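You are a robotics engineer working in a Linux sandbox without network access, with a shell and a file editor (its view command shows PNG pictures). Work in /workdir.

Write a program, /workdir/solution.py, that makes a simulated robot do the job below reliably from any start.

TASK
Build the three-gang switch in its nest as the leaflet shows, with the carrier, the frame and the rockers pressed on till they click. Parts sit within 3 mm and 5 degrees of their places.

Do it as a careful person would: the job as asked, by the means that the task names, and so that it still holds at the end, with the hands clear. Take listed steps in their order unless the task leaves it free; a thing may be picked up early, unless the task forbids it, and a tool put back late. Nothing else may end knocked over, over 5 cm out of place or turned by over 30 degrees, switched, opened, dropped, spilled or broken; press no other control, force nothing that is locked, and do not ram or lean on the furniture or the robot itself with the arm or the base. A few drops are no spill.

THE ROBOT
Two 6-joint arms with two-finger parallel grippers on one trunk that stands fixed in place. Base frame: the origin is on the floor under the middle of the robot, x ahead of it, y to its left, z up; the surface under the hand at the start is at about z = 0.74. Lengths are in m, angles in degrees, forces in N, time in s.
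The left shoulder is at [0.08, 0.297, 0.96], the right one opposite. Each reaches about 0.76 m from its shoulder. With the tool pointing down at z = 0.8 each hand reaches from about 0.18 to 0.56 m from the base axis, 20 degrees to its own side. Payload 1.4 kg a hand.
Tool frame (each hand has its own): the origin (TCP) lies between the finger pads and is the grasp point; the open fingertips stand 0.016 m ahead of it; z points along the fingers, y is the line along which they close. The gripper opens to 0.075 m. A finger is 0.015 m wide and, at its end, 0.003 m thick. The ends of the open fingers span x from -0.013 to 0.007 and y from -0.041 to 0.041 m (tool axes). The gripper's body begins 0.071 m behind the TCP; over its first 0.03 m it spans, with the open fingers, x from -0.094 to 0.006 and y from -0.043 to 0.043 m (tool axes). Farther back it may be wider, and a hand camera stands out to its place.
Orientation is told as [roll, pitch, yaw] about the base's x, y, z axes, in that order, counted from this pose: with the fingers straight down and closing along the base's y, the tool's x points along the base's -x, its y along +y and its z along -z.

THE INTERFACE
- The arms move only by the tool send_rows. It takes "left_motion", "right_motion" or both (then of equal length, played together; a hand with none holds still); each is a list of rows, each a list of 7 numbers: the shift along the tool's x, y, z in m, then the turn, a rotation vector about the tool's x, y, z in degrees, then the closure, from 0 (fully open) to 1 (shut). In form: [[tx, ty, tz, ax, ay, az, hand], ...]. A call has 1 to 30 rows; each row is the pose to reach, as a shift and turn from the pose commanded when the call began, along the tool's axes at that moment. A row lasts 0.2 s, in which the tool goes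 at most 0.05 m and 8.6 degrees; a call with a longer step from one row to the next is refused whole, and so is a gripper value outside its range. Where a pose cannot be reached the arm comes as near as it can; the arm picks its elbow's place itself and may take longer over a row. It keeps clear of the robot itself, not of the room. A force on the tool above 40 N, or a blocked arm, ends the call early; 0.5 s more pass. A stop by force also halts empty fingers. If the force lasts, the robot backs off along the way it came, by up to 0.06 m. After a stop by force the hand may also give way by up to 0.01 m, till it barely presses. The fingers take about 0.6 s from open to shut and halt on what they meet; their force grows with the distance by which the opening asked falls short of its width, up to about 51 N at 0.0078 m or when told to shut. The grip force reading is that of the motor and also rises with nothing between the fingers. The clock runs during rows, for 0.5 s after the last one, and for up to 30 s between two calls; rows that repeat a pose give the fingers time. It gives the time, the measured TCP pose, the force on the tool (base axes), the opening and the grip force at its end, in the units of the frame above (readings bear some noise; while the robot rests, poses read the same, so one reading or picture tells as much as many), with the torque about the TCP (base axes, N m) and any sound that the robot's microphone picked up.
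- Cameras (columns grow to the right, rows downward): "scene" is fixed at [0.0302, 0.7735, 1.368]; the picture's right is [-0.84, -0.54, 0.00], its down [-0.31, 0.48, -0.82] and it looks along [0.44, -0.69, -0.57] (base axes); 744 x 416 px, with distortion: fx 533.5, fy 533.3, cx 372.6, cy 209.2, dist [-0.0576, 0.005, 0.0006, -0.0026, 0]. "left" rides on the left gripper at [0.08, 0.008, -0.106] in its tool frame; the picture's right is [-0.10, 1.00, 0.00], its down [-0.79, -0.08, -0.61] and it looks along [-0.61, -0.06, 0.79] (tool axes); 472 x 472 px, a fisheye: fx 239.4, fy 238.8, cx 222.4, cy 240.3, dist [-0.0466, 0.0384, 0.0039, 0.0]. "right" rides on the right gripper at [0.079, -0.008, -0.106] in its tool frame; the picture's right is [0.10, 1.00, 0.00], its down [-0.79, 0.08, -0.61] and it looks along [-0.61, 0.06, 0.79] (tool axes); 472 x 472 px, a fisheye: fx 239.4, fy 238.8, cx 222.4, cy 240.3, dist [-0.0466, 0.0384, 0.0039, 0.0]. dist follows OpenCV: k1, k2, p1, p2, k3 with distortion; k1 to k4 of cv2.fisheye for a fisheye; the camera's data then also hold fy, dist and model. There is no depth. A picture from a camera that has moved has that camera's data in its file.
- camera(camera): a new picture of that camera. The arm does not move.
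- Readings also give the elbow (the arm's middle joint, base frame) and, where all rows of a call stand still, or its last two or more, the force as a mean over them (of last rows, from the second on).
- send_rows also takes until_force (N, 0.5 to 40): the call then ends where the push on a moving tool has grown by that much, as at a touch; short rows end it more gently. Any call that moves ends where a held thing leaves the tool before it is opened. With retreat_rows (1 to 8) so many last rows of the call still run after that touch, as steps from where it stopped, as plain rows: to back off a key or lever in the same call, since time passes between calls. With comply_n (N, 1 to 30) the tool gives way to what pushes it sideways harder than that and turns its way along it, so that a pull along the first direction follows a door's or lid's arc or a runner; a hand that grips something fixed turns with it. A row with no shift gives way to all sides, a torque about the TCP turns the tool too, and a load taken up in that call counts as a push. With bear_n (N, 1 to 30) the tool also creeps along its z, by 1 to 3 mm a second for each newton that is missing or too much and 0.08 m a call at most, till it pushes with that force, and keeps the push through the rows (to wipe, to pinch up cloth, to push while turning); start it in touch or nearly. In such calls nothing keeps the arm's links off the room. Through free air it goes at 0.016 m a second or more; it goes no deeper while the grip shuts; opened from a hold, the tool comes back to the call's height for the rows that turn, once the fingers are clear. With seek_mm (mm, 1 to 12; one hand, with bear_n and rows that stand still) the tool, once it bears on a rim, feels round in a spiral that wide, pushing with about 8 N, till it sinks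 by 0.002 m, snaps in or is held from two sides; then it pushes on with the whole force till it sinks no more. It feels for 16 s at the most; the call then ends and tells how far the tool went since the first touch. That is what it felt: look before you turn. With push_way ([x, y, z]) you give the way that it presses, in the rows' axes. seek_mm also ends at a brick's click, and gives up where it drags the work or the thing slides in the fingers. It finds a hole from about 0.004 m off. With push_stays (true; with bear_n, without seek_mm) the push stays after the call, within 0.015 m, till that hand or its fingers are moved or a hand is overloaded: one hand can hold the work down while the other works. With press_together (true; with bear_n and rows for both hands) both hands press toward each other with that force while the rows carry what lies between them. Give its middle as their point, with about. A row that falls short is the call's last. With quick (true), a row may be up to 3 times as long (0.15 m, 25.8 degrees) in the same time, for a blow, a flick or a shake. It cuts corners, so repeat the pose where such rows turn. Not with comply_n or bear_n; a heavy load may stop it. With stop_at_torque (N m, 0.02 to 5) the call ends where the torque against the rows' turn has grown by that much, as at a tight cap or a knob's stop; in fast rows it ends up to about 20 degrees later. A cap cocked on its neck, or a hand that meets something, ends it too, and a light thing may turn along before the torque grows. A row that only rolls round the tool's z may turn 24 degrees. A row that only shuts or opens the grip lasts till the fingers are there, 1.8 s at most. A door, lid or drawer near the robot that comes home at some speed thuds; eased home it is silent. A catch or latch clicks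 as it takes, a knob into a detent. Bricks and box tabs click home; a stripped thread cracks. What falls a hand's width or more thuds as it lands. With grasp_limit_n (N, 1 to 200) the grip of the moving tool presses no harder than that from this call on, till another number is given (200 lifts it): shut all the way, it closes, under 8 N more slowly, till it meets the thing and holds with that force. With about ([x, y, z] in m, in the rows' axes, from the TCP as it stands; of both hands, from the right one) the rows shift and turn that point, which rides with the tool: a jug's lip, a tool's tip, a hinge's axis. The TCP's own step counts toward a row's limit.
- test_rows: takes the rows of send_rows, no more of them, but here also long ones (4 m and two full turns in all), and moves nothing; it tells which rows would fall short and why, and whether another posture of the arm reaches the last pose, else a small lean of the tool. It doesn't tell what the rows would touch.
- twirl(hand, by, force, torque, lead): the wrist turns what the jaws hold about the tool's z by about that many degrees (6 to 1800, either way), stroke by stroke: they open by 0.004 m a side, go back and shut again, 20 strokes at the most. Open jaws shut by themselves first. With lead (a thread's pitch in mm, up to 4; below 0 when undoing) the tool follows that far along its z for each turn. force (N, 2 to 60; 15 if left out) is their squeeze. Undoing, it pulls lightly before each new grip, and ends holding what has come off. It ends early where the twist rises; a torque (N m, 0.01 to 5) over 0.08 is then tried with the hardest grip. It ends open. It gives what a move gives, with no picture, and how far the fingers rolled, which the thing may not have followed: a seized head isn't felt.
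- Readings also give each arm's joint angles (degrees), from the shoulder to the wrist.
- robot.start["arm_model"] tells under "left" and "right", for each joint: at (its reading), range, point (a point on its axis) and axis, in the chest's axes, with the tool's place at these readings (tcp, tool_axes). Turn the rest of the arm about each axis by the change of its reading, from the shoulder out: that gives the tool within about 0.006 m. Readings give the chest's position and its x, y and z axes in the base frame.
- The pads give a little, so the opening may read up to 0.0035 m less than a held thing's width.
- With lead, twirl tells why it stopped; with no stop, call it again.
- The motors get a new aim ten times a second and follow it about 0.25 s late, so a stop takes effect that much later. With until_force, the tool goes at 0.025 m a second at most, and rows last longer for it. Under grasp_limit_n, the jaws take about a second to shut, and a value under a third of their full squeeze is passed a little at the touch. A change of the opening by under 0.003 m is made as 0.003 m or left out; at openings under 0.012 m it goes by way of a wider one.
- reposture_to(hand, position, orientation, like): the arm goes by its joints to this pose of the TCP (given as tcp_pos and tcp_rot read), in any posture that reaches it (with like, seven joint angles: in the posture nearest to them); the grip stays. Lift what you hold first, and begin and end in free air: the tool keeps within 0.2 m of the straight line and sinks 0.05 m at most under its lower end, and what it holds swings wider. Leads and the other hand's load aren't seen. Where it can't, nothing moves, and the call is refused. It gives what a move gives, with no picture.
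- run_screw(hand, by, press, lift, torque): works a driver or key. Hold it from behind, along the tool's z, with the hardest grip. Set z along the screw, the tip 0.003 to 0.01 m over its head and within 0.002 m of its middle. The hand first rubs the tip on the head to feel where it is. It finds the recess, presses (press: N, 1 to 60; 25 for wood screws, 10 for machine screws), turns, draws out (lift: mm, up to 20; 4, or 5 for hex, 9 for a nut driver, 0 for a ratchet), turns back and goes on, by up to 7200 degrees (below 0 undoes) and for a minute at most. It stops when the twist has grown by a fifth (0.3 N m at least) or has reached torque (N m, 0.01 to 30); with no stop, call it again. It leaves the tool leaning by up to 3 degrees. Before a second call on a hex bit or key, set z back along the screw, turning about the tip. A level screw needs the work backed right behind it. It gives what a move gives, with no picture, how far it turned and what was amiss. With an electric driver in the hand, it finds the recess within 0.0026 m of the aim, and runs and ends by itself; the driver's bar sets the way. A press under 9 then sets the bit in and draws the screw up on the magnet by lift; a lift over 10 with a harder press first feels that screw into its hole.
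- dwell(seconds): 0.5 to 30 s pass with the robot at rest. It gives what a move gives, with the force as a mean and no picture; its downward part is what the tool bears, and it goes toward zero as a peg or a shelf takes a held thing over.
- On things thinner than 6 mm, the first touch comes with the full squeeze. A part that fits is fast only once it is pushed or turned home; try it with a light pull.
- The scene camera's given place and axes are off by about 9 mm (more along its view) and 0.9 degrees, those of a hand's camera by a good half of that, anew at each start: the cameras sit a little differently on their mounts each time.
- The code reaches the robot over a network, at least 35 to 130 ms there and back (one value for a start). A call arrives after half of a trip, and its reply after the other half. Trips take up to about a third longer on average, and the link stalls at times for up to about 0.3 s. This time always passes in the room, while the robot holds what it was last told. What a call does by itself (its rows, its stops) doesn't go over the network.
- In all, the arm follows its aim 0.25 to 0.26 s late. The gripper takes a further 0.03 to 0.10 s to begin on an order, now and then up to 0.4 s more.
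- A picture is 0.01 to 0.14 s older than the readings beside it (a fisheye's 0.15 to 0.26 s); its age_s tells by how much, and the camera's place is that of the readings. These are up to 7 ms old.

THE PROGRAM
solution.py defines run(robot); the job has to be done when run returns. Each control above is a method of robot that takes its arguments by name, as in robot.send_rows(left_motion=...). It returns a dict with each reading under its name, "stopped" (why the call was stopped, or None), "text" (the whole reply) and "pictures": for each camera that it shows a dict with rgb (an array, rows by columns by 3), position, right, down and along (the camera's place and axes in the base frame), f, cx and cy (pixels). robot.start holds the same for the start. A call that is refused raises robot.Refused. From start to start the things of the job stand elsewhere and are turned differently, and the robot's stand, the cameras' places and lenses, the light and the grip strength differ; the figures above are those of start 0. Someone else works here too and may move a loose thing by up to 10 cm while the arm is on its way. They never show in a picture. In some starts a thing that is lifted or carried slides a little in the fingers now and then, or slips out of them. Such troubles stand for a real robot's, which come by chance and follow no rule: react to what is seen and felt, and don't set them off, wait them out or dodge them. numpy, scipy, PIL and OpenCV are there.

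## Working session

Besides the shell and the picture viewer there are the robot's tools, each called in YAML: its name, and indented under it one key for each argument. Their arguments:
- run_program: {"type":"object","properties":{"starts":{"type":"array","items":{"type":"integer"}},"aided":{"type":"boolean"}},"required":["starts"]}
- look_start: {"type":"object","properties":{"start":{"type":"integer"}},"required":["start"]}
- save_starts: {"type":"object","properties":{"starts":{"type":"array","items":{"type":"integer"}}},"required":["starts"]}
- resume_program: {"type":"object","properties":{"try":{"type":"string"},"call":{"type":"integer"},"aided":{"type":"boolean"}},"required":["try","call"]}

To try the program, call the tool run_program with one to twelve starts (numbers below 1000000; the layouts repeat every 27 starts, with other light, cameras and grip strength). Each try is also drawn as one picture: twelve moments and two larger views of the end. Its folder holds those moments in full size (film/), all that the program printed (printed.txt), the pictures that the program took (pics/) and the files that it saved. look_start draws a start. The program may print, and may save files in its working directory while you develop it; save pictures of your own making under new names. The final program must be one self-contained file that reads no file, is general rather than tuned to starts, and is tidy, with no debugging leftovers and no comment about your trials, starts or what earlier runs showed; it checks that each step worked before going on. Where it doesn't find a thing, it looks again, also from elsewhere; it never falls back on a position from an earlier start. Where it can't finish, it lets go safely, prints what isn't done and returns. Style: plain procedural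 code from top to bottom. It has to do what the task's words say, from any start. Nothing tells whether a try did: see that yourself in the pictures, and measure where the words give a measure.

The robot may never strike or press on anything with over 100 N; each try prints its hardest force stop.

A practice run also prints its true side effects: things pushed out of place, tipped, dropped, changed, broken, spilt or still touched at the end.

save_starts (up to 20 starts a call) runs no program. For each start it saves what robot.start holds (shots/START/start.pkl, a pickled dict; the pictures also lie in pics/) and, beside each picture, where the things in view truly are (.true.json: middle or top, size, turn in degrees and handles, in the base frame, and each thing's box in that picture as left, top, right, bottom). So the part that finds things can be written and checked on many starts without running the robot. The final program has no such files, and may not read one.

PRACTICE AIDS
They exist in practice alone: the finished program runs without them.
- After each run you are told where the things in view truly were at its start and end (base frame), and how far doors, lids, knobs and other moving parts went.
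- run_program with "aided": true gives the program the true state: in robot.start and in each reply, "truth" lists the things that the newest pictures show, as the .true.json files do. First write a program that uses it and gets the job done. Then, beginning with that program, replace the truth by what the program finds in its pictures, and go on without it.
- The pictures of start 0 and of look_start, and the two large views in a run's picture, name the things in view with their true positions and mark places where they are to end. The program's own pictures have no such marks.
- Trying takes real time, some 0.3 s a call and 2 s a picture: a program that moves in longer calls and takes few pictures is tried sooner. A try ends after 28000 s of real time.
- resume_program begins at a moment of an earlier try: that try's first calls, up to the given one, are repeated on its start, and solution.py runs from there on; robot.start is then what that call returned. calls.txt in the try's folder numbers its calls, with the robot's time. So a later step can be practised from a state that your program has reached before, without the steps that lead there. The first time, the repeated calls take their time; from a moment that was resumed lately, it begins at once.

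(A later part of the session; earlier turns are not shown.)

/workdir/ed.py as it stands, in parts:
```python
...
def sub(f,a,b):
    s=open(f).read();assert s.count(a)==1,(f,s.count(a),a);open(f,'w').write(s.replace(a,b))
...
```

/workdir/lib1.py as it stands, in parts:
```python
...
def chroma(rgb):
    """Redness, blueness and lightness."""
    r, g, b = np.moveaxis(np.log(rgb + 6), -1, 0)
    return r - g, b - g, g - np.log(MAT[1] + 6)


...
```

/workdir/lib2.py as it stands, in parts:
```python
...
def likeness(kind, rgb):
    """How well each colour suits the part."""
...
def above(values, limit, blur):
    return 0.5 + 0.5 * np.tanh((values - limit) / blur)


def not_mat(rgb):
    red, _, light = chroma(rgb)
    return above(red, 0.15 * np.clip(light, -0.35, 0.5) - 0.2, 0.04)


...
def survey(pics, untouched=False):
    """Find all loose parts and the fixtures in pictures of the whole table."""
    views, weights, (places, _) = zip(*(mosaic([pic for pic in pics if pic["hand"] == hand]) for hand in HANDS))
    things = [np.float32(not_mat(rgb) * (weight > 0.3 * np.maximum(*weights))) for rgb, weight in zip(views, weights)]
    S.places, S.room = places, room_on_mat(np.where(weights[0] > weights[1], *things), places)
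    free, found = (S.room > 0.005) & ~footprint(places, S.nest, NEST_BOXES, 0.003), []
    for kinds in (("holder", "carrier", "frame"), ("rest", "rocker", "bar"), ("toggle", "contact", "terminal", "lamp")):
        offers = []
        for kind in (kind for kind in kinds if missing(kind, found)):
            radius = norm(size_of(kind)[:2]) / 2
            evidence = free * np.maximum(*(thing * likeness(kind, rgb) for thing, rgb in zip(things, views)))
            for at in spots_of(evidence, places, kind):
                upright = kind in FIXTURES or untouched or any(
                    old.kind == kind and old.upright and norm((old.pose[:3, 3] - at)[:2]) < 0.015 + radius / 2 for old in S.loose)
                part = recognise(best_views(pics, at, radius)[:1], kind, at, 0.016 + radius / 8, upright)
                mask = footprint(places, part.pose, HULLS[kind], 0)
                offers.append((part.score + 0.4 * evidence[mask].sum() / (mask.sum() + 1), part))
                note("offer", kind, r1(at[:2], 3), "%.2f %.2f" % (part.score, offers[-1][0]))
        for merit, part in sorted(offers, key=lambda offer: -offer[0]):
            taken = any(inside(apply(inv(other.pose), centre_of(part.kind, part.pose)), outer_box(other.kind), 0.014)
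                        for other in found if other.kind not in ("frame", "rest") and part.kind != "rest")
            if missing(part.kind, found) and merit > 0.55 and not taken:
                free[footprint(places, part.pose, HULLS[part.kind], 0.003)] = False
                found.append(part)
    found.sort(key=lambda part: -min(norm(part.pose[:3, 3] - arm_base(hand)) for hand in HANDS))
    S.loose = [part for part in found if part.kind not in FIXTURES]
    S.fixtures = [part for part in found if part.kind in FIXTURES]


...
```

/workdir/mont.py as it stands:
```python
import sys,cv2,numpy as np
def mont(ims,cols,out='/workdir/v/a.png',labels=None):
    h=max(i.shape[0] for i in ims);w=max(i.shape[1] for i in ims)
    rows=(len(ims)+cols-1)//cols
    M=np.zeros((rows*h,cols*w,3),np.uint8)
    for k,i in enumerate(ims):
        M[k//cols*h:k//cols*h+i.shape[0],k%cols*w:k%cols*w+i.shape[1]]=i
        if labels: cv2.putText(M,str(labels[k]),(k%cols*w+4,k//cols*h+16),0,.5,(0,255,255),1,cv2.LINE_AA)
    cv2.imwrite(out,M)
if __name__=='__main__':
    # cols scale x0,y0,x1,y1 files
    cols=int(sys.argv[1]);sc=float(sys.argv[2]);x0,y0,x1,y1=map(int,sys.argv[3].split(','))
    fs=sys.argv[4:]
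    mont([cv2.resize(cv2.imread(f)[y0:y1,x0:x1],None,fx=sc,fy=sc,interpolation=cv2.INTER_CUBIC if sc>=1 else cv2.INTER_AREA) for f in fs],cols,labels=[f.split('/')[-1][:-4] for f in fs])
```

```bash
cd /workdir && cat lib4.py
```

```text
from lib3 import *

# ---------------------------------------------------------------- pushing with soft joints

STIFFNESS = np.array([80, 80, 80, 10, 10, 10.0])
NONE, DOWNWARD = np.zeros(3), np.array([0, 0, -1.0])


def pushing(hand, T, force, at, shake):
    """The motor pose with which the tool, truly at T, presses with this force at that point."""
    q = inverse(hand, motor_pose(hand, T))[0]
    back = inv(forward(hand, q))
    torques = [(apply(forward(hand, q + step) @ back, at) - at) @ force / 1e-5 for step in np.eye(6) * 1e-5]
    return forward(hand, q - S.droop[hand] + torques / STIFFNESS + STICKING * shake)


def stroke(hand, stages, shake=0.6):
    """Go through stages, each the rows that it takes, a tool pose, a force and the point where that acts."""
    rows = []
    for (_, A, force_a, at_a), (count, B, force_b, at_b) in zip(stages, stages[1:]):
        for share in np.arange(1, count + 1) / count:
            rows.append(pushing(hand, blend(A, B, share), force_a + share * (force_b - force_a), at_a + share * (at_b - at_a),
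                                shake * (-1) ** len(rows)))
    return play(hand, rows)


def rise(hand, height):
    """Straight up from where the tool is."""
    T = where(hand)
    return play(hand, [motor_pose(hand, drawn_in(hand, shift(z=z) @ T)) for z in height * np.array([0, 0.1, 0.25, 0.45, 0.7, 1])])


def use(hand):
    """Get the other arm out of the way."""
    if S.working not in (hand, None):
        park(S.working, OPEN)
    S.working = hand


# ---------------------------------------------------------------- taking and laying down

def hand_for(at):
    return "left" if at[1] + 0.08 * SIDE.get(S.working, 0) > 0 else "right"


def look_at(hand, at, distance, aside=0, least_tilt=0):
    """A picture of a place from nearby, as steep as the arm's reach allows and, if it can, from aside."""
    use(hand)
    out = at - arm_base(hand)
    for share, tilt in itertools.product((1, 0.5, 0), range(least_tilt, 60, 4)):
        T = lifted(viewpoint(hand, at, np.degrees(np.arctan2(out[1], out[0])) + share * aside, tilt, distance, 12), SAFE - 0.012)
        if reachable(hand, T):
            break
    travel(hand, T, OPEN)
    return look(hand)


def still_there(hand, part):
    """Look at a loose part from nearby, twice if it may have toppled, and note how it lies now."""
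    at, distance = centre_of(part.kind, part.pose), 0.155 + norm(size_of(part.kind)) / 2
    pics = [look_at(hand, at, distance)]
    found = recognise(pics, part.kind, at, 0.02, True)
    if found.score < 0.62 or not part.upright:
        pics.append(look_at(hand, at, distance - 0.02, 50 * SIDE[hand] * np.sign(at[1] * SIDE[hand] - 0.3), 25))
        found = recognise(pics, part.kind, at, 0.02, False, rest_of(part))
    note("close", part.kind, "%.2f" % found.score, r1(at[:2], 3), "up %.1f" % found.pose[2, 2], r1(centre_of(part.kind, found.pose) - at, 3), part=(part.kind, found.pose))
    if found.score > 0.52:
        part.pose, part.upright = found.pose, found.upright
    return found.score > 0.52


def between_pads(held, grip):
    """The pose nearest to held that the pads allow: the grip's, but slid and turned in their plane."""
    slid = held @ grip
    x, _, z = apply(slid, TIP)
    return shift(x, 0, z) @ turn("y", np.degrees(np.arctan2(slid[0, 2], slid[2, 2]))) @ shift(*-TIP) @ inv(grip)


def fit_held(pic, kind, held, spread, reaches=(2, 1.5, 1, 1, 0.7, 0.7)):
    """Fit the part in the hand; spread counts about and along level axes at the fingertips."""
    down = pic["pose"][2, :3] @ S.mount[pic["hand"]][:3, :3].T * -1
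    frame = shift(*TIP) @ turn("y", np.degrees(np.arctan2(down[0], down[2])))
    views = [(pic, S.mount[pic["hand"]], MODELS[kind], covered_in(pic))]
    held, edges = fit_edges(views, frame, spread, reaches, inv(frame) @ held)
    return (edges + shape_score(pic, kind, pic["pose"] @ inv(S.mount[pic["hand"]]) @ held)) / 2, held


def best_fit(fits):
    return max(fits, key=lambda fit: fit[0])


def roomy_gap(tool, gaps, things):
    """The first of the openings that leaves the hand room at this pose, else the one that leaves most."""
    gaps = np.minimum(gaps, OPEN)
    tools = np.tile(tool, (len(gaps), 1, 1))
    return gaps[np.argmax(np.minimum(np.minimum(clearance(tools, gaps, things), headroom(tools, gaps)), 2.5 * MM))]


def note_grip(hand, kind, expected, reach):
    """Fit the part between the shut fingers while it still stands on its support."""
    pic, along = look(hand), where(hand)[:3, :3].T @ np.cross(where(hand)[:3, 1], DOWNWARD)
    score, held = best_fit(fit_held(pic, kind, shift(*along * slide * MM) @ expected, (0.25, 0.3, 0.25, 1.5, 0.5, 0.5))
                           for slide in range(-reach, reach + 1, 3))
    note("shut %.2f" % score, tw(held @ inv(expected)), part=(kind, where(hand) @ held))
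    S.held = SimpleNamespace(kind=kind, pose=held, width=width(hand), corners=corners(HULLS[kind]).reshape(-1, 3))
    S.held.edges = cross_edges(pic, held)


def hover(hand, part, tool, gap):
    """Bring the hand over a loose part, with the tool's pose given in the part's frame, and find the part from there."""
    use(hand)
    for _ in range(2):
        if not travel(hand, shift(z=0.026) @ part.pose @ tool, gap, ease=True):
            return False
        pic, before = look(hand), part.pose
        T, score = refit(pic, part.kind, before, height_doubt=0.5)
        if score < 0.65:
            T, score = max((T, score), refit(pic, part.kind, before, off=0.022), key=lambda found: found[1])
        note("pre %.2f" % score, tw(inv(part.pose) @ T), part=(part.kind, T))
        if score < 0.5:
            return False
        part.pose, part.upright = T, False
        if norm((T - before)[:3, 3]) < 0.012:
            break
    return True


def drag(plan):
    """Hook the shut fingertips into a part and pull it nearer."""
    hand, part, slide = plan.hand, plan.part, plan.place @ inv(plan.part.pose)
    level = part.pose[2, 3]
    if not hover(hand, part, plan.tool, 0.008):
        return
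    tool = part.pose @ plan.tool
    at, above_it = apply(tool, LOWER_TIP), shift(z=0.012) @ tool
    if settle(hand, above_it, (2 * MM, 2 * MM, 4 * MM), 0, 0, np.zeros(3)):
        stroke(hand, [(0, above_it, NONE, at), (6, tool, DOWNWARD, at), (20, shift(*plan.pull) @ tool, DOWNWARD, at + plan.pull)])
        note("dragged", r1((where(hand) - tool)[:3, 3] / MM), force_of(hand))
        part.pose = slide @ part.pose
    part.pose[2, 3] = level
    rise(hand, 0.04)


def take(plan):
    """Grip a loose part and lift it. Returns whether it is in the hand."""
    hand, part, kind = plan.hand, plan.part, plan.part.kind
    grip, wide = grips_of(kind).poses[plan.grip], grips_of(kind).widths[plan.grip]
    least = opening(wide, plan.skew)
    gap = roomy_gap(skewed(part, plan.skew) @ grip, least + np.arange(12, -1, -3) * MM, obstacles(part))
    if not hover(hand, part, inv(part.pose) @ skewed(part, plan.skew) @ grip, gap):
        return False
    goal, tight = skewed(part, plan.skew) @ grip, np.clip((gap - wide) / 6, 0.7 * MM, 2.5 * MM)
    lead, narrow = np.zeros(3), max(least - 4 * MM, min(gap, wide + 7 * MM))
    if (reachable(hand, goal, 3.5 * MM) and settle(hand, shift(z=0.018) @ goal, (tight, tight, 4 * MM), gap, gap, lead)
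            and settle(hand, goal, 1.4 * MM, gap, narrow, lead)):
        before = where(hand)
        play(hand, [S.command[hand]] * 3, 0)
        jump = (where(hand) - before)[:3, 3]
        note("off", r1((before - goal)[:3, 3] / MM), "jump", r1(jump / MM), "w %.1f" % ((width(hand) - wide) / MM))
        if -3.8 * MM < width(hand) - wide < (0.03 if plan.skew else 1.5 * MM):
            now = shift(*jump[:2] / 2, max(jump[2], 0) / 2) @ skewed(part, plan.skew)
            note_grip(hand, kind, between_pads(inv(where(hand)) @ now, grip), 12 if plan.skew else 3)
            S.loose = without(S.loose, part)
            rise(hand, 0.035)
            return holding(hand)
        play(hand, [S.command[hand]], gap)
    rise(hand, 0.04)
    return False


def holding(hand):
    """Whether the part is still between the fingers."""
    if S.held and width(hand) < S.held.width - 2.5 * MM:
        note("DROPPED", S.held.kind, r1(where(hand)[:3, 3], 3))
        S.held = None
    return S.held is not None


def cross_edges(pic, held):
    """The share of the held part's edges that run from finger to finger and show where they should."""
    model = MODELS[S.held.kind]
    model = picked(model, np.abs(model.ways @ held[1, :3]) > 0.9)
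    _, _, _, weights, worth = match_edges(pic, inv(S.mount[pic["hand"]]) @ held, model, 0.8, covered_in(pic))
    return weights.sum() / (worth.sum() + 1e-9)


def follow_large(pic):
    """A large part shows its whole pose in every picture."""
    kind, sight = S.held.kind, centre_of(S.held.kind, S.held.pose) - S.mount[pic["hand"]][:3, 3]
    guesses = [shift(*sight * share) @ shift(*TIP) @ turn("y", pitch) @ shift(*-TIP) @ S.held.pose
               for share, pitch in itertools.product((-0.025, 0, 0.025), (-8, -4, 0, 4, 8))]
    score, held = best_fit(fit_held(pic, kind, T, (2, 2, 2, 3, 3, 3), (4, 3, 2, 1.5, 1, 1, 0.7, 0.7)) for T in guesses)
    note("held %.2f" % score, tw(inv(S.held.pose) @ held))
    S.held.pose = held


def follow(pic):
    """Follow the held part if it has slid or turned between the pads."""
    if S.held.kind in LARGE:
        return follow_large(pic)
    kind, now = S.held.kind, cross_edges(pic, S.held.pose)
    moved = [shift(*TIP) @ shift(z=slide * MM) @ turn("y", pitch) @ shift(*-TIP) @ S.held.pose
             for slide, pitch in itertools.product((-3, 0, 3, 6), (-8, 0, 8))]
    other, held = best_fit(fit_held(pic, kind, T, (0.2, 4, 0.2, 0.7, 0.4, 1.5)) for T in moved)
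    slid = now < 0.5 * S.held.edges and cross_edges(pic, held) > now + 0.25
    note("held %.2f %.2f %.2f" % (S.held.edges, now, cross_edges(pic, held)), tw(inv(shift(*TIP)) @ held @ inv(S.held.pose) @ shift(*TIP)), "SLID" * bool(slid))
    if slid:
        S.held.pose, S.held.edges = held, cross_edges(pic, held)


def let_go(hand, tool):
    """Open the fingers, as far as there is room with the tool at this pose, and rise."""
    play(hand, [reading(hand)] * 2)
    play(hand, [S.command[hand]] * 3, roomy_gap(tool, S.held.width + np.array([20, 16, 13, 11, 9, 7.5, 6]) * MM, obstacles()))
    S.held = None
    rise(hand, 0.035)


def lay_down(hand, T):
    """Put the held part on the table at T."""
    travel(hand, shift(z=0.012) @ T @ inv(S.held.pose), ease=True)
    if not holding(hand):
        return
    follow(look(hand))
    kind, tool, at = S.held.kind, T @ inv(S.held.pose), centre_of(S.held.kind, T)
    stroke(hand, [(0, shift(z=0.012) @ tool, NONE, at), (8, tool, NONE, at), (6, shift(z=-2 * MM) @ tool, DOWNWARD, at)])
    miss = where(hand) @ S.held.pose - T
    note("laid", tw(inv(T) @ where(hand) @ S.held.pose))
    let_go(hand, tool)
    S.loose.insert(0, SimpleNamespace(kind=kind, pose=shift(*miss[:2, 3]) @ T, upright=False))


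# ---------------------------------------------------------------- putting parts on their seats

def placed(model, T):
    return SimpleNamespace(**dict(vars(model), points=model.points + T[:3, 3], boxes=model.boxes + T[:3, 3]))


def nest_model():
    return joined([EMPTY_NEST] + [placed(MODELS[kind], seat_of(kind, number)) for kind, number in S.built])


def nest_seen(pic, kind, T):
    """The nest's pose as this picture shows it, with a part at T in the way."""
    covered = covered_in(pic).astype(np.uint8)
    for box in corners(HULLS[kind] + [[-1.5 * MM], [1.5 * MM]]):
        fill(covered, pic, inv(pic["pose"]) @ T, box)
    nest, score = fit_nest(pic, inv(pic["pose"]) @ S.nest, nest_model(), 12, covered > 0)
    note("nest %.2f" % score, nest=pic["pose"] @ nest)
    return pic["pose"] @ nest if score > 0.4 else S.nest


def seat_seen(pic, seat):
    """The seat's true pose as this picture shows it."""
    return nest_seen(pic, S.held.kind, where(pic["hand"]) @ S.held.pose) @ seat


def miss_of(hand, seat):
    """The held part's pose in the frame of its seat."""
    miss = inv(seat) @ where(hand) @ S.held.pose
    note("miss", tw(miss), part=(S.held.kind, seat @ miss))
    return miss


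def feel_in(hand, seat, landed):
    """Bear on the rim with the held part, circle and rock it till its chamfers take it in, and sink it."""
    fit, grip = FITS[S.held.kind], inv(S.held.pose)
    length, depth, height = np.array(fit["lead"]) * MM
    rim = seat @ shift(z=(fit["depth"] - 1) * MM + height)
    # A peg leads with its low edge, a cap trails it.
    rock_x, rock_y = np.minimum(np.degrees(0.8 * MM / np.array([depth, length])), 3) * (-1 if "press" in fit else 1)
    push = 3 if S.held.kind in LARGE else 2.2

    def stage(rows, z, down, x=0.0, y=0.0):
        T = rim @ turn("y", rock_y * x) @ turn("x", -rock_x * y) @ shift(z=z * MM - height)
        return rows, T @ grip, seat[:3, :3] @ [push * x, push * y, -down], rim[:3, 3]

    stages = [stage(0, 0, 4)] if landed else [stage(0, 5, 0), stage(4, 0, 0), stage(3, 0, 4)]
    if not landed:
        move(hand, stages[0][1])
    for k in range(18):
        share = min(1, (k + 1) / 4, (18 - k) / 8)
        stages.append(stage(1, 0, 4, share * np.cos(k * np.pi / 3), share * np.sin(k * np.pi / 3)))
    return stroke(hand, stages + [stage(4, 1 - fit["depth"], 4)])


def raise_along_sight(hand, height):
    """Take the held part to be higher than was thought, at a place that looks the same to the camera."""
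    sight = (centre_of(S.held.kind, S.held.pose) - S.mount[hand][:3, 3]) * [1, 0, 1]
    S.held.pose = shift(*sight * height / min(where(hand)[2, :3] @ sight, -0.5 * norm(sight))) @ S.held.pose
    note("anchored %.1f" % (height / MM))


def work_in(hand, seat):
    """Land the held part on its rim and work it in, mending the aim by sight. Returns the aim once it is in."""
    kind, clicks, anchored = S.held.kind, S.clicks, False
    depth, pic = FITS[kind]["depth"] * MM, look(hand)
    follow(pic)
    aim = seat_seen(pic, seat)
    for step in range(4):
        smooth = feel_in(hand, aim, step > 0)
        if not holding(hand):
            break
        pic = look(hand)
        seen = seat_seen(pic, seat)
        miss = miss_of(hand, seen)
        off, sunk = norm(miss[:2, 3]), depth - miss[2, 3]
        if kind in LARGE:
            follow_large(pic)
            now = miss_of(hand, seen)
            is_in = norm(now[:2, 3]) + 0.05 * abs(now[1, 0]) < (1.3 + 0.15 * step) * MM and now[2, 3] < depth
        else:
            is_in = off < 3.5 * MM and sunk > (0.36 if step and not anchored else 0.5) * depth
        if is_in or S.clicks > clicks:
            return aim
        if not smooth or sunk < -5 * MM:
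            break
        if step and not anchored and off < 1.5 * MM and abs(sunk - 0.6 * MM) > 0.8 * MM and kind not in LARGE:
            raise_along_sight(hand, np.clip(sunk - 0.6 * MM, -3 * MM, 3 * MM))
            anchored = True
        aim = aim @ shift(*-miss[:2, 3]) @ turn("z", -yaw_of(miss) * (kind in LARGE))
    return None


def put_on(hand, seat):
    """Work the held part onto its seat, given in the nest's frame. Returns the seat's pose once it is on."""
    for _ in range(3):
        tool = S.nest @ seat @ inv(S.held.pose)
        if not reachable(hand, tool, 0):
            break
        travel(hand, shift(z=FITS[S.held.kind]["depth"] * MM + 0.013) @ tool, ease=True)
        aim = work_in(hand, seat) if holding(hand) else None
        if aim is not None or not holding(hand):
            return aim
        rise(hand, 0.015)
    return None


def bear_down(hand, T, at, most):
    """Press down at a point, ever harder, till something clicks."""
    clicks, stage = S.clicks, (0, T, 4 * DOWNWARD, at)
    for push in range(8, most + 1, 4):
        last, stage = stage, (4, T, push * DOWNWARD, at)
        done = stroke(hand, [last, stage], 0.4)
        note("press", push, force_of(hand), tw(inv(T) @ where(hand)), sound())
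        if not done:
            return
        if S.clicks > clicks:
            break
    stroke(hand, [stage, (6, T, NONE, at)], 0)


def press_home(kind, number, force):
    """Press a part that lies on its seat with the fingertips."""
    top = seat_of(kind, number) @ shift(z=size_of(kind)[2] + 2 * MM)
    options = [(float(strain(hand, S.nest @ T)) + tilt / 15, hand, T) for hand, flip, tilt in itertools.product(HANDS, FLIPS, range(6, 48, 3))
               for T in [top @ flip @ aimed((0, 0, 0), 0, tilt) @ shift(*-LOWER_TIP)]]
    _, hand, T = min(options, key=lambda option: option[0])
    use(hand)
    travel(hand, shift(z=0.015) @ S.nest @ T, FITS[kind].get("press", 2) * MM, ease=True)
    nest = nest_seen(look(hand), kind, S.nest @ seat_of(kind, number))
    T, at = nest @ T, (nest @ top)[:3, 3]
    move(hand, shift(z=0.005) @ T)
    stroke(hand, [(0, shift(z=0.005) @ T, NONE, at), (4, T, NONE, at), (3, T, 4 * DOWNWARD, at)])
    bear_down(hand, T, at, force)
    rise(hand, 0.035)


@functools.cache
def skin_of(kind):
    """Points on the part's faces, away from their edges."""
    points = []
    for (low, high), axis, side in itertools.product(MODELS[kind].boxes, range(3), (-1, 1)):
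        middle, half = (low + high) / 2, (high - low) / 2
        steps = [np.linspace(-1, 1, 1 + int(size / (1.5 * MM))) * max(size - 1.5 * MM, 0) for size in half]
        steps[axis] = [side * (half[axis] + 0.1 * MM)]
        points += list(middle + np.array(list(itertools.product(*steps))))
    return np.array(points)[::1 + len(points) // 1500]


def among_assembly(kind, T):
    """The part's model with all that may hide it when it is at T in the nest's frame."""
    boxes = [apply(inv(T) @ P, corners(boxes)) for P, boxes in assembly(np.eye(4))]
    boxes = [np.stack([points.min(1), points.max(1)], 1) for points in boxes]
    return SimpleNamespace(**dict(vars(MODELS[kind]), boxes=np.vstack([MODELS[kind].boxes] + boxes)))


def nest_view(hand, at, heading, kind, T):
    """A close picture of a point of the nest, with its pose taken from the nest's own edges."""
    for tilt in range(20, 50, 3):
        goal = lifted(viewpoint(hand, apply(S.nest, at), heading * SIDE[hand], tilt, 0.16, 16), SAFE - 0.012)
        if reachable(hand, goal):
            break
    travel(hand, goal, OPEN)
    return registered(look(hand), kind, T)


def registered(pic, kind, T):
    """The picture with its pose taken from the nest's edges, with a part at T in the nest's frame in the way."""
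    return dict(pic, pose=S.nest @ inv(nest_seen(pic, kind, S.nest @ T)) @ pic["pose"])


def height_in(pics, kind, seat):
    """How high the part stands over its seat in these pictures; endless if it is not there."""
    fits = []
    for T in (shift(z=height * MM) @ seat for height in range(-1, 12, 2)):
        views = [(pic, pic["pose"], among_assembly(kind, T), covered_in(pic)) for pic in pics]
        fits.append(fit_edges(views, S.nest @ T, (0.7, 0.7, 0.7, 0.3, 0.3, 1), (1.5, 1, 1, 0.7, 0.7))[::-1])
    edges, T = best_fit(fits)
    boxes = among_assembly(kind, inv(S.nest) @ T).boxes
    red, blue, _ = chroma(np.vstack([colours_at(pic, T, skin_of(kind), boxes) for pic in pics]))
    warm = np.sum(red - blue > 0.35) / (len(red) + 1)
    note("after", r1([fit[0] for fit in fits], 2), "warm %.2f" % warm, tw(inv(S.nest @ seat) @ T))
    return (inv(S.nest @ seat) @ T)[2, 3] if edges > 0.52 and (warm > 0.35 or kind in ("carrier", "toggle", "rocker")) else np.inf


def height_over_seat(kind, number):
    """Look at the seat from two or three sides to tell how high the part stands over it."""
    seat = seat_of(kind, number)
    pics = [registered(look(S.working), kind, seat)]
    first = -80 if abs(yaw_of(where(S.working) @ pose(DOWN))) < 45 else 0
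    for heading in (first, -40):
        pics.append(nest_view(S.working, centre_of(kind, seat), heading, kind, seat))
        height = height_in(pics, kind, seat)
        if height < 2 * MM:
            break
    return height
```

```bash
cd /workdir && cat lib5.py full_dev.py part_dev.py dv.py ev.sh lg.sh t37.py t33.py
```

```text
from lib4 import *

# ---------------------------------------------------------------- the job


def search():
    """Look over the whole table again, each time from other places."""
    pics, S.searches = [], S.searches + 1
    for hand in HANDS:
        use(hand)
        pics += overview(hand, (0, 0.045, -0.045)[S.searches % 3] * SIDE[hand])
    survey(pics)
    note("SURVEY", [(kind, missing(kind, S.loose + S.fixtures)) for kind in COUNTS if missing(kind, S.loose + S.fixtures)])


def next_plan(kind, number):
    """A plan for a part of this kind that the hand which is to take it has just seen."""
    for part in [part for part in S.loose if part.kind == kind]:
        hand = hand_for(part.pose[:3, 3])
        for _ in HANDS:
            if not still_there(hand, part):
                S.loose = without(S.loose, part)
                return NO_PLAN
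            plan = plan_for(part, number)
            if np.isinf(plan.cost) or plan.hand == hand:
                break
            hand = plan.hand
        if np.isfinite(plan.cost):
            return plan
    return NO_PLAN


def set_aside(hand):
    """Lay the held part on a free place."""
    part, grips = SimpleNamespace(kind=S.held.kind), grips_of(S.held.kind)
    grip = np.abs(grips.poses - inv(S.held.pose)).sum((1, 2)).argmin()
    lay_down(hand, place_for(part, np.eye(4), [(hand, grip)])[1])


def make_fast(kind, number, clicks):
    """Check a part that was let go on its seat, and press it home if it needs that. Returns whether it is home."""
    for force in (32, 48, 0) if "press" in FITS[kind] else (8, 0):
        height = height_over_seat(kind, number)
        note("RESULT", kind, number, "%.1f" % (height / MM), S.clicks - clicks)
        if S.clicks > clicks or (height < 2 * MM and "press" not in FITS[kind]):
            return True
        if not force or np.isinf(height):
            return False
        press_home(kind, number, force)


def build_in(kind, number):
    """Bring a part of this kind onto its seat. Returns whether it sits there."""
    S.failed, S.detours = [], 0
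    for attempt in range(12):
        if missing(kind, S.loose):
            search()
        plan, clicks = next_plan(kind, number), S.clicks
        note("PLAN", kind, number, show_plan(plan))
        if np.isinf(plan.cost):
            continue
        hand = plan.hand
        S.detours += plan.way != "seat"
        if plan.way == "drag":
            drag(plan)
            continue
        if not take(plan):
            S.failed.append((hand, kind, grips_of(kind).poses[plan.grip]))
            continue
        checkpoint(f"held {kind}{number}")
        if plan.way == "mat":
            lay_down(hand, plan.place)
            continue
        seat = put_on(hand, plan.seat)
        if seat is None:
            S.failed.append((hand, kind, grips_of(kind).poses[plan.grip]))
            if holding(hand):
                set_aside(hand)
            continue
        gripped_in_middle = norm(apply(inv(S.held.pose), TIP)[:2] / size_of(kind)[:2]) < 0.3
        if "press" in FITS[kind] and S.clicks == clicks and gripped_in_middle:
            bear_down(hand, seat @ inv(S.held.pose), seat[:3, 3], 28)
        let_go(hand, S.nest @ plan.seat @ inv(S.held.pose))
        return make_fast(kind, number, clicks)
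    return False


def build():
    for kind in FITS:
        for number in (0, 2, 1)[:COUNTS[kind]]:
            if (kind, number) not in S.built:
                if not build_in(kind, number):
                    return
                S.built.append((kind, number))
                checkpoint(f"done {kind}{number}")


def run(robot):
    start_up(robot)
    pics = get_ready()
    if pics:
        survey(pics, untouched=True)
        checkpoint("ready")
        build()
    for hand in HANDS:
        park(hand, OPEN)
    left = [f"{kind} {number + 1}" for kind in FITS for number in range(COUNTS[kind]) if (kind, number) not in S.built]
    print("Not built in: " + ", ".join(left) if left else "The switch is built.")
import sys;sys.path.insert(0,'/workdir')
import dv,lib5
def run(robot):
  try:
    dv.QUIET[0]=True
    lib5.run(dv.begin(robot))
  finally: dv.dump()
import sys;sys.path.insert(0,'/workdir')
import dv,lib5
from lib0 import S
def run(robot):
  try:
    dv.QUIET[0]=True
    lib5.FITS_ALL=dict(lib5.FITS)
    def build():
        S.loose=S.loose
        for kind in ('carrier','toggle','frame','rocker'):
            for number in (0,2,1)[:lib5.COUNTS[kind] if kind!='rocker' else 1]:
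                if not lib5.build_in(kind,number): return
                S.built.append((kind,number));checkpoint(f"done {kind}{number}")
    lib5.build=build
    lib5.run(dv.begin(robot))
  finally: dv.dump()
"""development harness: call counting, picture log, notes, checkpoints"""
import builtins,pickle,sys,copy,numpy as np
import lib0
from lib0 import S,untwist
TRUTH=[None];LOG=[];CHECK={};N=[0];QUIET=[False];NOTES=[]
def r1(v,k=1): return np.round(np.asarray(v,float),k).tolist()
def tw(T):
    v=untwist(T);return '[%.1f %.1f %.1f|%.1f %.1f %.1f]'%(*(v[3:]*1000),*np.degrees(v[:3]))
def note(*a,**k):
    s=' '.join(str(x) for x in a)
    if LOG: LOG[-1].update(k);LOG[-1].setdefault('notes',[]).append(s)
    if s:
        NOTES.append('%d/%d %s'%(N[0],len(LOG)-1,s))
        if not QUIET[0]: print(' ',len(LOG)-1,s)
def sound(): return ' '.join(l for l in S.reply['text'].split('\n') if 'sound' in l.lower() or 'hear' in l.lower() or 'click' in l.lower())+(' STOP '+str(S.reply['stopped']) if S.reply['stopped'] else '')
def force_of(h): return r1(S.reply[h+'_ft_force'],0)
def show_plan(p):
    import lib3 as L
    if not np.isfinite(p.cost): return 'NONE'
    if p.way=='drag': return '%.1f %s DRAG tilt %.0f pull %s -> %s %.0f'%(p.cost,p.hand[0],L.tilt_of(p.tool),r1(p.pull[:2],3),r1(p.place[:2,3],3),L.yaw_of(p.place))
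    G=L.grips_of(p.part.kind).poses[p.grip]
    return '%.1f %s sk%d way %.0f tilt %.0f tip %s %s'%(p.cost,p.hand[0],p.skew,L.yaw_of(G@L.pose(L.DOWN)),L.tilt_of(G),r1(L.apply(G,L.TIP)*1000),'' if p.way=='seat' else '-> %s %.0f up %.1f'%(r1(p.place[:2,3],2),L.yaw_of(p.place),p.place[2,2]))
for f in(note,tw,r1,sound,force_of,show_plan): setattr(builtins,f.__name__,f)
class Counted:
    def __init__(s,robot): s.r=robot;s.start=robot.start;s.Refused=robot.Refused
    def __getattr__(s,name):
        def call(**k):
            out=getattr(s.r,name)(**k);N[0]+=1
            if name=='camera': TRUTH[0]=out.get('truth')
            if name=='send_rows':
                x=[l for l in out['text'].split('\n') if any(w in l.lower() for w in('sound','hear','click','short','reach','stopped','left the','slip'))]
                if x: note('REPLY',' '.join(x)[:260])
                if out['stopped']:
                    h=[a for a in k if a.endswith('_motion')][0][:-7];T=lib0.reading(h,out)
                    note('AT',r1(T[:3,3],3),'force',out[h+'_ft_force'],'spare %.1f'%(lib0.inverse(h,T)[1]*1000),'rows',len(k[h+'_motion']),sys._getframe(2).f_code.co_name)
            return out
        return call
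_prepare=lib0.prepare
def logged(pic,hand,gap):
    p=_prepare(pic,hand,gap);f=sys._getframe(2)
    LOG.append(dict({a:b for a,b in p.items() if a not in('dx','dy')},truth=TRUTH[0],tag=f.f_code.co_name,built=list(S.built),call=N[0]));return p
def state():
    d={k:v for k,v in vars(S).items() if k not in('robot','survey','places','room')}
    d['reply']={k:v for k,v in S.reply.items() if k!='pictures'};return copy.deepcopy(d)
def checkpoint(name):
    CHECK[name]=(N[0],state());NOTES.append('== %s call %d t %.0f'%(name,N[0],S.reply['time_s']))
    if not QUIET[0]: print(NOTES[-1])
builtins.checkpoint=checkpoint
RESTS=[]
_rest=lib0.come_to_rest
def rested(hand,poses,gap=None):
    ok=_rest(hand,poses,gap)
    if ok: RESTS.append((hand,lib0.inverse(hand,S.command[hand])[0],lib0.inverse(hand,lib0.reading(hand))[0],S.droop[hand].copy(),S.rests[hand],N[0],sys._getframe(1).f_code.co_name))
    return ok
def begin(robot):
    import lib1;lib0.come_to_rest=lib1.come_to_rest=rested
    lib0.prepare=logged;return Counted(robot)
def resume(robot,d,name=None):
    D=pickle.load(open(f'/workdir/runs/{d}/log.pkl','rb'));S.robot=begin(robot)
    if name is None:
        vars(S).update(dict(loose=[],built=[],fixtures=[],failed=[],droop=dict(left=np.zeros(6),right=np.zeros(6)),held=None,working=None,clicks=0,upset=set(),rests=dict(left=30,right=30)),**D['state']);S.reply=D.get('reply') or D['start'];N[0]=70
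    else: N[0],st=D['check'][name];vars(S).update({'detours':0,'searches':0,**st})
    if 'room' in D: S.places,S.room=D['room']
def dump():
    pickle.dump(dict(log=LOG,rests=RESTS,state=state(),check=CHECK,room=(getattr(S,'places',None),getattr(S,'room',None))),open('log.pkl','wb'));open('notes.txt','w').write('\n'.join(NOTES)+'\n')
def load(d):
    import glob
    D=pickle.load(open(glob.glob(f'/workdir/runs/{d}*/log.pkl')[0],'rb'));vars(S).update(dict(loose=[],built=[],fixtures=[],failed=[],droop=dict(left=np.zeros(6),right=np.zeros(6)),held=None,working=None,clicks=0,upset=set(),rests=dict(left=30,right=30)),**D['state']);load.D=D;S.detours=0
    if 'room' in D: S.places,S.room=D['room']
    return D['log']
def prep(l): return dict(_prepare(l,l['hand'],l['gap']))
def bgr(p): return np.ascontiguousarray(p['rgb'][...,::-1])
#!/bin/bash
# ev.sh run : only the noteworthy lines
for d in runs/$1*; do echo "#### $d"; python - $d <<'P'
import sys,re
L=[l.rstrip() for l in open(sys.argv[1]+'/notes.txt') if ' offer ' not in l]
seg=[];segs=[]
for l in L:
    seg.append(l)
    if l.startswith('== done') or l.startswith('== ready'): segs.append(seg);seg=[]
segs.append(seg)
for s in segs:
    if not s: continue
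    if s[-1].startswith('== ready'):
        w=[l for l in s if re.search(r'mount 0\.[0-6]|nest 0\.[0-5]|STOP|stopped|reach',l)]
        if w: print('ready:',' | '.join(x[:70] for x in w))
        continue
    o=[];feel=0;last=None
    for l in s:
        w=l.split()
        if len(w)<2 or w[0]=='==': continue
        k=w[1]
        if k=='miss':
            if w[0]!=last: feel+=1
            last=w[0];continue
        if feel and k not in('held','nest','anchored'): o.append('f%d'%feel);feel=0
        if k=='close': o.append('c%s'%w[3][1:]+('' if 'up 1.0' in l else '^'+w[7]))
        elif k=='PLAN': o.append('[%s]'%(w[4]+w[5]+(' '+w[6] if w[6]!='sk0' else '')+(' t'+w[w.index('tilt')+1])+('>' if '->' in l else '') if w[4]!='NONE' else 'NONE'))
        elif k=='pre': o.append('p'+w[2][1:])
        elif k=='off': o.append('w'+w[-1])
        elif k=='shut': o.append('s'+w[2][1:])
        elif k=='press' and 'snap' in l: o.append('snap'+w[2])
        elif k=='press' and w[2] in('28','32','48') : o.append('P'+w[2])
        elif k=='RESULT': o.append('=%s'%w[4])
        elif k=='SURVEY': o.append('SURVEY'+''.join(w[2:]))
        elif k=='REPLY' and 'snap' not in l: o.append('!'+' '.join(w[2:])[:38]+'@'+w[0])
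        elif k in('laid','dragged','DROPPED','LOST','FOUND'): o.append(k+'@'+w[0])
        elif 'SLID' in l: o.append('SLID@'+w[0])
        elif k=='nest' and float(w[2])<.4: o.append('n'+w[2][1:])
    t=' '.join(o)
    if len(sys.argv)>2 or t.count('[')!=1 or re.search(r'f[3-9]|f1\d|!|SLID|DROP|P\d|n\.|[cps]\.[0-5]',t) or t.count('=')!=1: print(s[-1].split()[2] if s[-1].startswith('== done') else 'FAILED',s[0].split()[0],t)
P
done
#!/bin/bash
# lg.sh run from-pattern [n]
grep -v " offer \| nest 0\.[5-9]" runs/$1*/notes.txt | sed -n "/$2/,\$p" | cut -c1-${4:-165} | head -${3:-70}
from sh import *
from lay import things
from dims import NAME
import glob,time
QUIET[0]=True
for d in eval(sys.argv[1]):
    L=load(d);S.built=[];S.loose=[];n=([i for i,l in enumerate(L) if l['tag']=='look_at']+[len(L)])[0]
    n=min(n,36);pics=[prep(l) for l in L[:n] if l['tag']!='calibrate_camera'];t=time.time()
    survey(pics,True);th=things(int(d.split('start')[1])%27)
    bad=[(p.kind,r1(p.pose[:2,3],3),round(p.score,2)) for p in S.loose if min(norm(centre_of(p.kind,p.pose)[:2]-x['centre'][:2]) for x in th if x['name']==NAME[p.kind])>.025]
    print(d,[(k,missing(k,S.loose+S.fixtures)) for k in COUNTS if missing(k,S.loose+S.fixtures)],bad,'min %.2f'%min(p.score for p in S.loose),'%.0fs'%(time.time()-t),r1(np.degrees(S.droop['left']),1),flush=True)
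from dv import *
from lib4 import *
from lay import things
from dims import NAME
import time
K={v:k for k,v in NAME.items()}
ORDER=[(k,n) for k in FITS for n in (0,2,1)[:COUNTS[k]]]
def setup(s,kind):
    th=things(s);S.failed=[];S.fixtures=[];S.loose=[]
    S.built=[b for b in ORDER[:ORDER.index((kind,0))]];done={b[0] for b in S.built}
    for t in th:
        T=shift(*t['centre'][:2],t['foot_top_z'][0])@turn('z',t['yaw'])
        if t['name']=='frame rest': S.fixtures.append(SimpleNamespace(kind='rest',pose=T@turn('z',90)))
        elif 'holder' in t['name'] or 'rack' in t['name']: S.fixtures.append(SimpleNamespace(kind='holder',pose=T@turn('z',90*(t['size'][0]<t['size'][1]))))
        elif 'housing' in t['name']: S.nest=shift(*t['centre'][:2],NEST_TOP)@turn('z',-90)
        elif t['name'] in K and K[t['name']] not in done: S.loose.append(SimpleNamespace(kind=K[t['name']],pose=T,upright=True,tilt=t['tilt']))
def rel(p):
    h=min(HANDS,key=lambda h:norm((p.pose[:3,3]-arm_base(h))[:2]));o=(p.pose[:3,3]-arm_base(h))[:2]
    return '%s d%.3f rel %3.0f'%(r1(p.pose[:2,3],2),norm(o),(yaw_of(p.pose)-np.degrees(np.arctan2(o[1],o[0]))+90)%180-90)
if __name__=='__main__':
  load('036_start83');kind=sys.argv[1];lim=float(sys.argv[3])
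  for s in eval(sys.argv[2]):
    S.nest=shift(.518,.03,NEST_TOP)@turn('z',-90);setup(s,kind)
    for p,number in zip(sorted([p for p in S.loose if p.kind==kind],key=lambda part: -min(norm(part.pose[:3, 3] - arm_base(hand)) for hand in HANDS)),(0,2,1)):
        plan=direct_plan(p,number) if len(sys.argv)>4 else plan_for(p,number)
        if plan.cost>lim or plan.way!='seat' or plan.skew: print(s,number,'T'*bool(p.tilt),rel(p),show_plan(plan),flush=True)
        S.built.append((kind,number));S.loose=without(S.loose,p)
```

```bash
cd /workdir && cat sh.py t36.py ed.py lay.py | head -120; grep -n "offer toggle" runs/037_start7/notes.txt | head -20
```

```text
from dv import *
from lib4 import *
from mont import mont
def draw(im,l,m,T,box,sc,col):
    T=inv(l['pose'])@T;eye=inv(T)[:3,3]
    pts=outline(m,eye)[0][~hidden(m.points,eye,m.boxes)]
    for u,v in project(l,apply(T,pts)): cv2.circle(im,(int(((u-box[0]+.5)*sc-.5)*8),int(((v-box[2]+.5)*sc-.5)*8)),5,col,-1,cv2.LINE_AA,3)
def zoom(l,box,sc,over=True):
    x0,x1,y0,y1=box
    im=cv2.resize(bgr(l)[y0:y1,x0:x1],None,fx=sc,fy=sc,interpolation=cv2.INTER_CUBIC if sc>1 else cv2.INTER_AREA);im=(255*(im/255.)**.75).astype(np.uint8)
    if over and 'nest' in l: S.built=l['built'];draw(im,l,nest_model(),l['nest'],box,sc,(255,255,0))
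    if over and 'part' in l: draw(im,l,MODELS[l['part'][0]],l['part'][1],box,sc,(255,0,255))
    return im
if __name__=='__main__':
    # run idx [box] [cols] [overlay] [width]
    a=sys.argv[1:]+[None]*4;L=load(a[0]);idx=eval(a[1]);box=eval(a[2]) if a[2] and a[2]!='-' else (120,330,120,320);cols=int(a[3] or 4)
    mont([zoom(L[k],box,int(a[5] or 1600)/cols/(box[1]-box[0]),a[4]!='0') for k in idx],cols,labels=[f"{k} {L[k]['tag']}" for k in idx])
from sh import *
QUIET[0]=True
L=load(sys.argv[1]);S.built=[];S.loose=[];n=[i for i,l in enumerate(L) if l['tag']=='look_at'][0]
pics=[prep(l) for l in L[:n] if l['tag']!='calibrate_camera']
survey(pics,True)
total,weight=0,1e-9
for pic in pics:
    rgb,valid,places=from_above(pic,TABLE+.012);worth=valid*view_worth(pic,places);total,weight=total+rgb*worth[...,None],weight+worth
im=np.uint8(np.clip(total/weight[...,None],0,255))[...,::-1].copy()
cv2.drawContours(im,cv2.findContours(np.uint8(S.room>.007),cv2.RETR_LIST,cv2.CHAIN_APPROX_NONE)[0],-1,(0,0,255),1)
for p in S.loose+S.fixtures: cv2.drawContours(im,cv2.findContours(np.uint8(footprint(places,p.pose,HULLS[p.kind],0)),cv2.RETR_LIST,cv2.CHAIN_APPROX_NONE)[0],-1,(255,0,255),1)
im=cv2.resize(cv2.rotate(im,cv2.ROTATE_90_COUNTERCLOCKWISE)[:,::-1],None,fx=2,fy=2)
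at=np.array(eval(sys.argv[2]));vs=[]
for p in best_views(pics,at,.016)[:4]:
    c=project(p,apply(inv(p['pose']),at)).astype(int);vs.append(cv2.resize(bgr(p)[c[1]-40:c[1]+40,c[0]-40:c[0]+40],(330,330),interpolation=cv2.INTER_CUBIC))
cv2.imwrite('v/a.png',np.vstack([im,np.hstack(vs)]))
print([(k,missing(k,S.loose+S.fixtures)) for k in COUNTS if missing(k,S.loose+S.fixtures)])
import re
def sub(f,a,b):
    s=open(f).read();assert s.count(a)==1,(f,s.count(a),a);open(f,'w').write(s.replace(a,b))
def fn(f,name,new):
    """replace a whole top-level function (new may hold several, or be empty)"""
    s=open(f).read();m=re.search(r'(^@[^\n]*\n)?^def %s\(.*?(?=^\S|\Z)'%name,s,re.S|re.M);assert m,(f,name)
    tail=m.group(0)[len(m.group(0).rstrip('\n')):]
    open(f,'w').write(s[:m.start()]+(new.strip('\n')+tail if new else '')+s[m.end():])
import json,glob,pickle,numpy as np
def things(s):
    th={}
    for c in ['scene','left','right']:
        j=json.load(open(f'/workdir/shots/{s}/pics/000_{c}.true.json'))
        for t in j['things']:
            th[(t['name'],tuple(t['centre']))]=t
    return [t for k,t in sorted(th.items())]
if __name__=='__main__':
  for s in list(range(31))+[54,55,1000,2000]:
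    th=things(s)
    d=[(min(np.hypot(t['centre'][0]-.06,t['centre'][1]-y) for y in (.3,-.3)),t['name'].split()[-1]) for t in th]
    d.sort(reverse=True)
    f=[t for t in th if t['name']=='gold frame'][0]
    print(s,len(th),' '.join(f'{n}:{a:.3f}' for a,n in d[:5]),'| min %.2f'%d[-1][0],'| frame',f['centre'],f['tilt'],f['foot_top_z'], [ (t['name'],t['tilt'],t['foot_top_z']) for t in th if t['name']!='gold frame' and (t['tilt'] or t['foot_top_z'][0]!=0.74)])
45:82/35 offer toggle [0.398, -0.02] 0.69 0.98
46:82/35 offer toggle [0.35, -0.044] 0.77 0.94
47:82/35 offer toggle [0.482, 0.352] 0.18 0.20
48:82/35 offer toggle [0.376, -0.034] 0.48 0.63
49:82/35 offer toggle [0.698, -0.184] 0.50 0.50
50:82/35 offer toggle [0.42, -0.006] 0.72 1.01
51:82/35 offer toggle [0.42, -0.034] 0.83 1.11
124:169/61 offer toggle [0.748, -0.044] 0.67 0.83
125:169/61 offer toggle [0.354, -0.04] 0.78 0.95
126:169/61 offer toggle [0.402, -0.022] 0.81 0.94
127:169/61 offer toggle [0.478, 0.352] 0.25 0.27
128:169/61 offer toggle [0.558, -0.376] 0.35 0.36
```

```bash
cd /workdir && (time python t33.py toggle "[7,20]" 4; python t33.py contact "[2,4]" 4;  python t33.py bar "[11]" 4; python t33.py terminal "[11]" 4; python t33.py rocker "[18,23]" 4; python t33.py frame "[25]" 4) 2>&1 | tail -40
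```

```text
7 0  [0.73, -0.03] d0.724 rel -78 13.1 r sk0 way -90 tilt 60 tip [0.0, 0.0, 24.5] 
20 0  [0.71, -0.01] d0.710 rel -57 13.1 r sk-24 way 90 tilt 54 tip [-0.0, 0.0, 24.5] 
20 2  [0.71, -0.33] d0.653 rel  -6 5.9 r sk0 way 0 tilt 39 tip [0.0, 0.0, 23.0] 
20 1  [0.62, -0.02] d0.625 rel -60 5.4 l sk0 way 0 tilt 39 tip [4.7, 0.0, 23.0] 

real	0m11.529s
user	0m16.146s
sys	0m0.962s
2 0  [0.69, -0.13] d0.653 rel  -7 5.6 r sk0 way 0 tilt 45 tip [5.3, 0.0, 13.5] -> [0.3, 0.04] 135 up 1.0
4 0  [0.68, 0.17] d0.637 rel  -0 5.4 l sk0 way 0 tilt 42 tip [5.3, 0.0, 13.5] -> [0.32, 0.12] -90 up 1.0
11 0  [0.73, 0.36] d0.670 rel -58 9.7 l sk-12 way -90 tilt 54 tip [-0.0, -4.3, 10.5] -> [0.32, -0.06] -30 up 1.0
11 0  [0.7, 0.04] d0.695 rel  59 10.0 l sk12 way 90 tilt 54 tip [-0.0, -4.7, 9.0] -> [0.4, 0.06] -165 up 1.0
18 0  [0.74, -0.21] d0.684 rel -45 8.6 r sk-12 way 90 tilt 54 tip [-0.0, -12.0, 9.0] -> [0.38, 0.12] -60 up 1.0
23 0  [0.78, -0.24] d0.726 rel -80 10.3 r sk0 way 90 tilt 54 tip [-0.0, -18.0, 9.0] -> [0.44, 0.18] -30 up 1.0
25 0  [0.78, -0.28] d0.720 rel -19 8.1 r DRAG tilt 53 pull [-0.075, -0.002] -> [0.705, -0.282] 164
```

```bash
cd /workdir && python t36.py 037_start7 "(0.733,-0.045,0.755)"
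```

```text
[('toggle', 1)]
```

View /workdir/v/a.png

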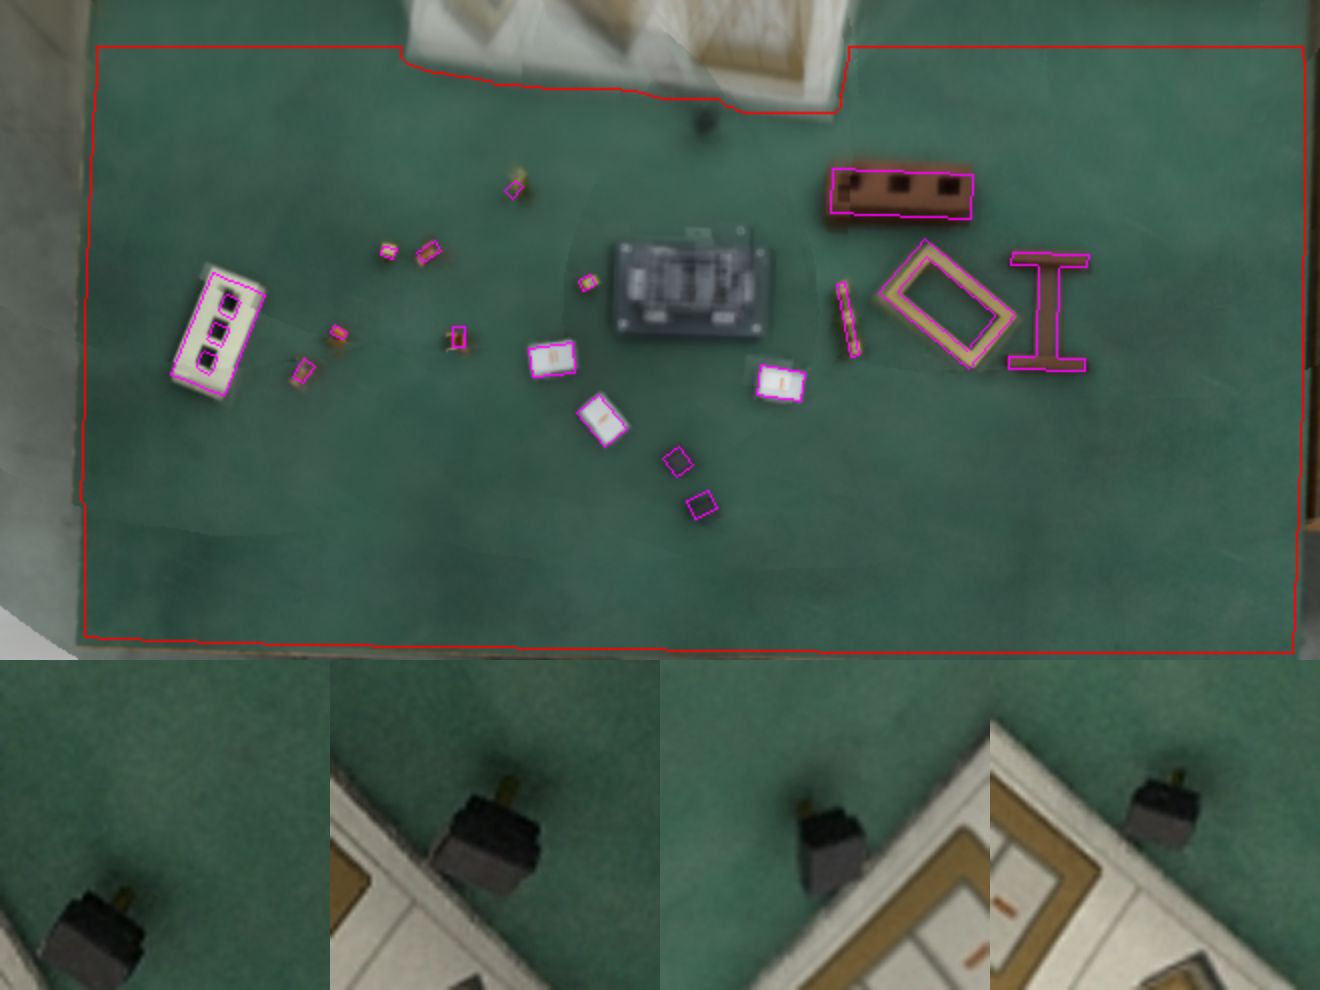

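```bash
cd /workdir && python - <<'E'
from ed import *
sub('lib2.py','''    things = [np.float32(not_mat(rgb) * (weight > 0.3 * np.maximum(*weights))) for rgb, weight in zip(views, weights)]
''','''    darks = [above(-chroma(rgb)[2], 0.6, 0.1) for rgb in views]
    things = [np.float32(np.maximum(not_mat(rgb), dark) * (weight > 0.3 * np.maximum(*weights)))
              for rgb, dark, weight in zip(views, darks, weights)]
''')
sub('lib2.py','''            evidence = free * np.maximum(*(thing * likeness(kind, rgb) for thing, rgb in zip(things, views)))
''','''            evidence = free * np.maximum(*(thing * np.maximum(likeness(kind, rgb), dark * (kind == "toggle"))
                                           for thing, dark, rgb in zip(things, darks, views)))
''')
E
ls runs | tr '\n' ' '; python t37.py "['037_start7','037_start3','037_start10','037_start25','036_start83','036_start84','036_start85','036_start86','030_start81','030_start82']"
```

```text
002_start13 004_start0 005_start27 005_start3 006_start27 006_start3 007_start27 008_start27 009_start10 009_start13 009_start18 009_start23 009_start5 009_start7 010_start7 011_start18 012_start18 013_start18 014_start18 015_start18 016_start18 017_start18 018_start18 019_start18 020_start18 021_start18 022_start18 023_start18 024_start18 025_start18 025_start7 026_start56 026_start57 026_start58 026_start61 026_start64 026_start65 026_start68 026_start72 026_start74 026_start77 027_start81 027_start82 028_start82 029_start82 030_start81 030_start82 031_start81 032_start81 033_start83 033_start84 033_start85 033_start86 034_start83 035_start83 035_start84 035_start85 035_start86 036_start83 036_start84 036_start85 036_start86 037_start10 037_start25 037_start3 037_start7 038_start7 039_start7 037_start7 [('toggle', 1)]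 [] min 0.69 7s [-0.0, 0.1, -0.0, 0.1, 0.0, -0.0]
037_start3 [] [] min 0.61 6s [0.0, -0.1, 0.4, -0.1, 0.0, -0.0]
037_start10 [] [] min 0.73 7s [-0.0, -0.0, 0.0, 0.1, 0.1, -0.0]
037_start25 [] [] min 0.69 6s [-0.0, 0.1, 0.1, 0.0, 0.0, -0.0]
036_start83 [] [] min 0.64 7s [0.0, 0.4, -0.3, 0.2, 0.0, -0.1]
036_start84 [] [('rocker', [0.49, -0.385], np.float64(0.61))] min 0.61 8s [0.0, 0.2, -0.0, 0.1, 0.0, -0.1]
036_start85 [] [] min 0.63 7s [-0.0, -0.1, 0.5, -0.1, 0.0, 0.1]
036_start86 [] [] min 0.56 7s [-0.0, 0.2, -0.1, 0.1, 0.0, 0.0]
030_start81 [] [('toggle', [0.68, -0.101], np.float64(0.6))] min 0.60 8s [0.1, -0.0, -0.0, 0.1, -0.0, 0.1]
030_start82 [] [] min 0.72 7s [0.2, -0.8, 1.0, -0.6, -0.1, 0.0]
```

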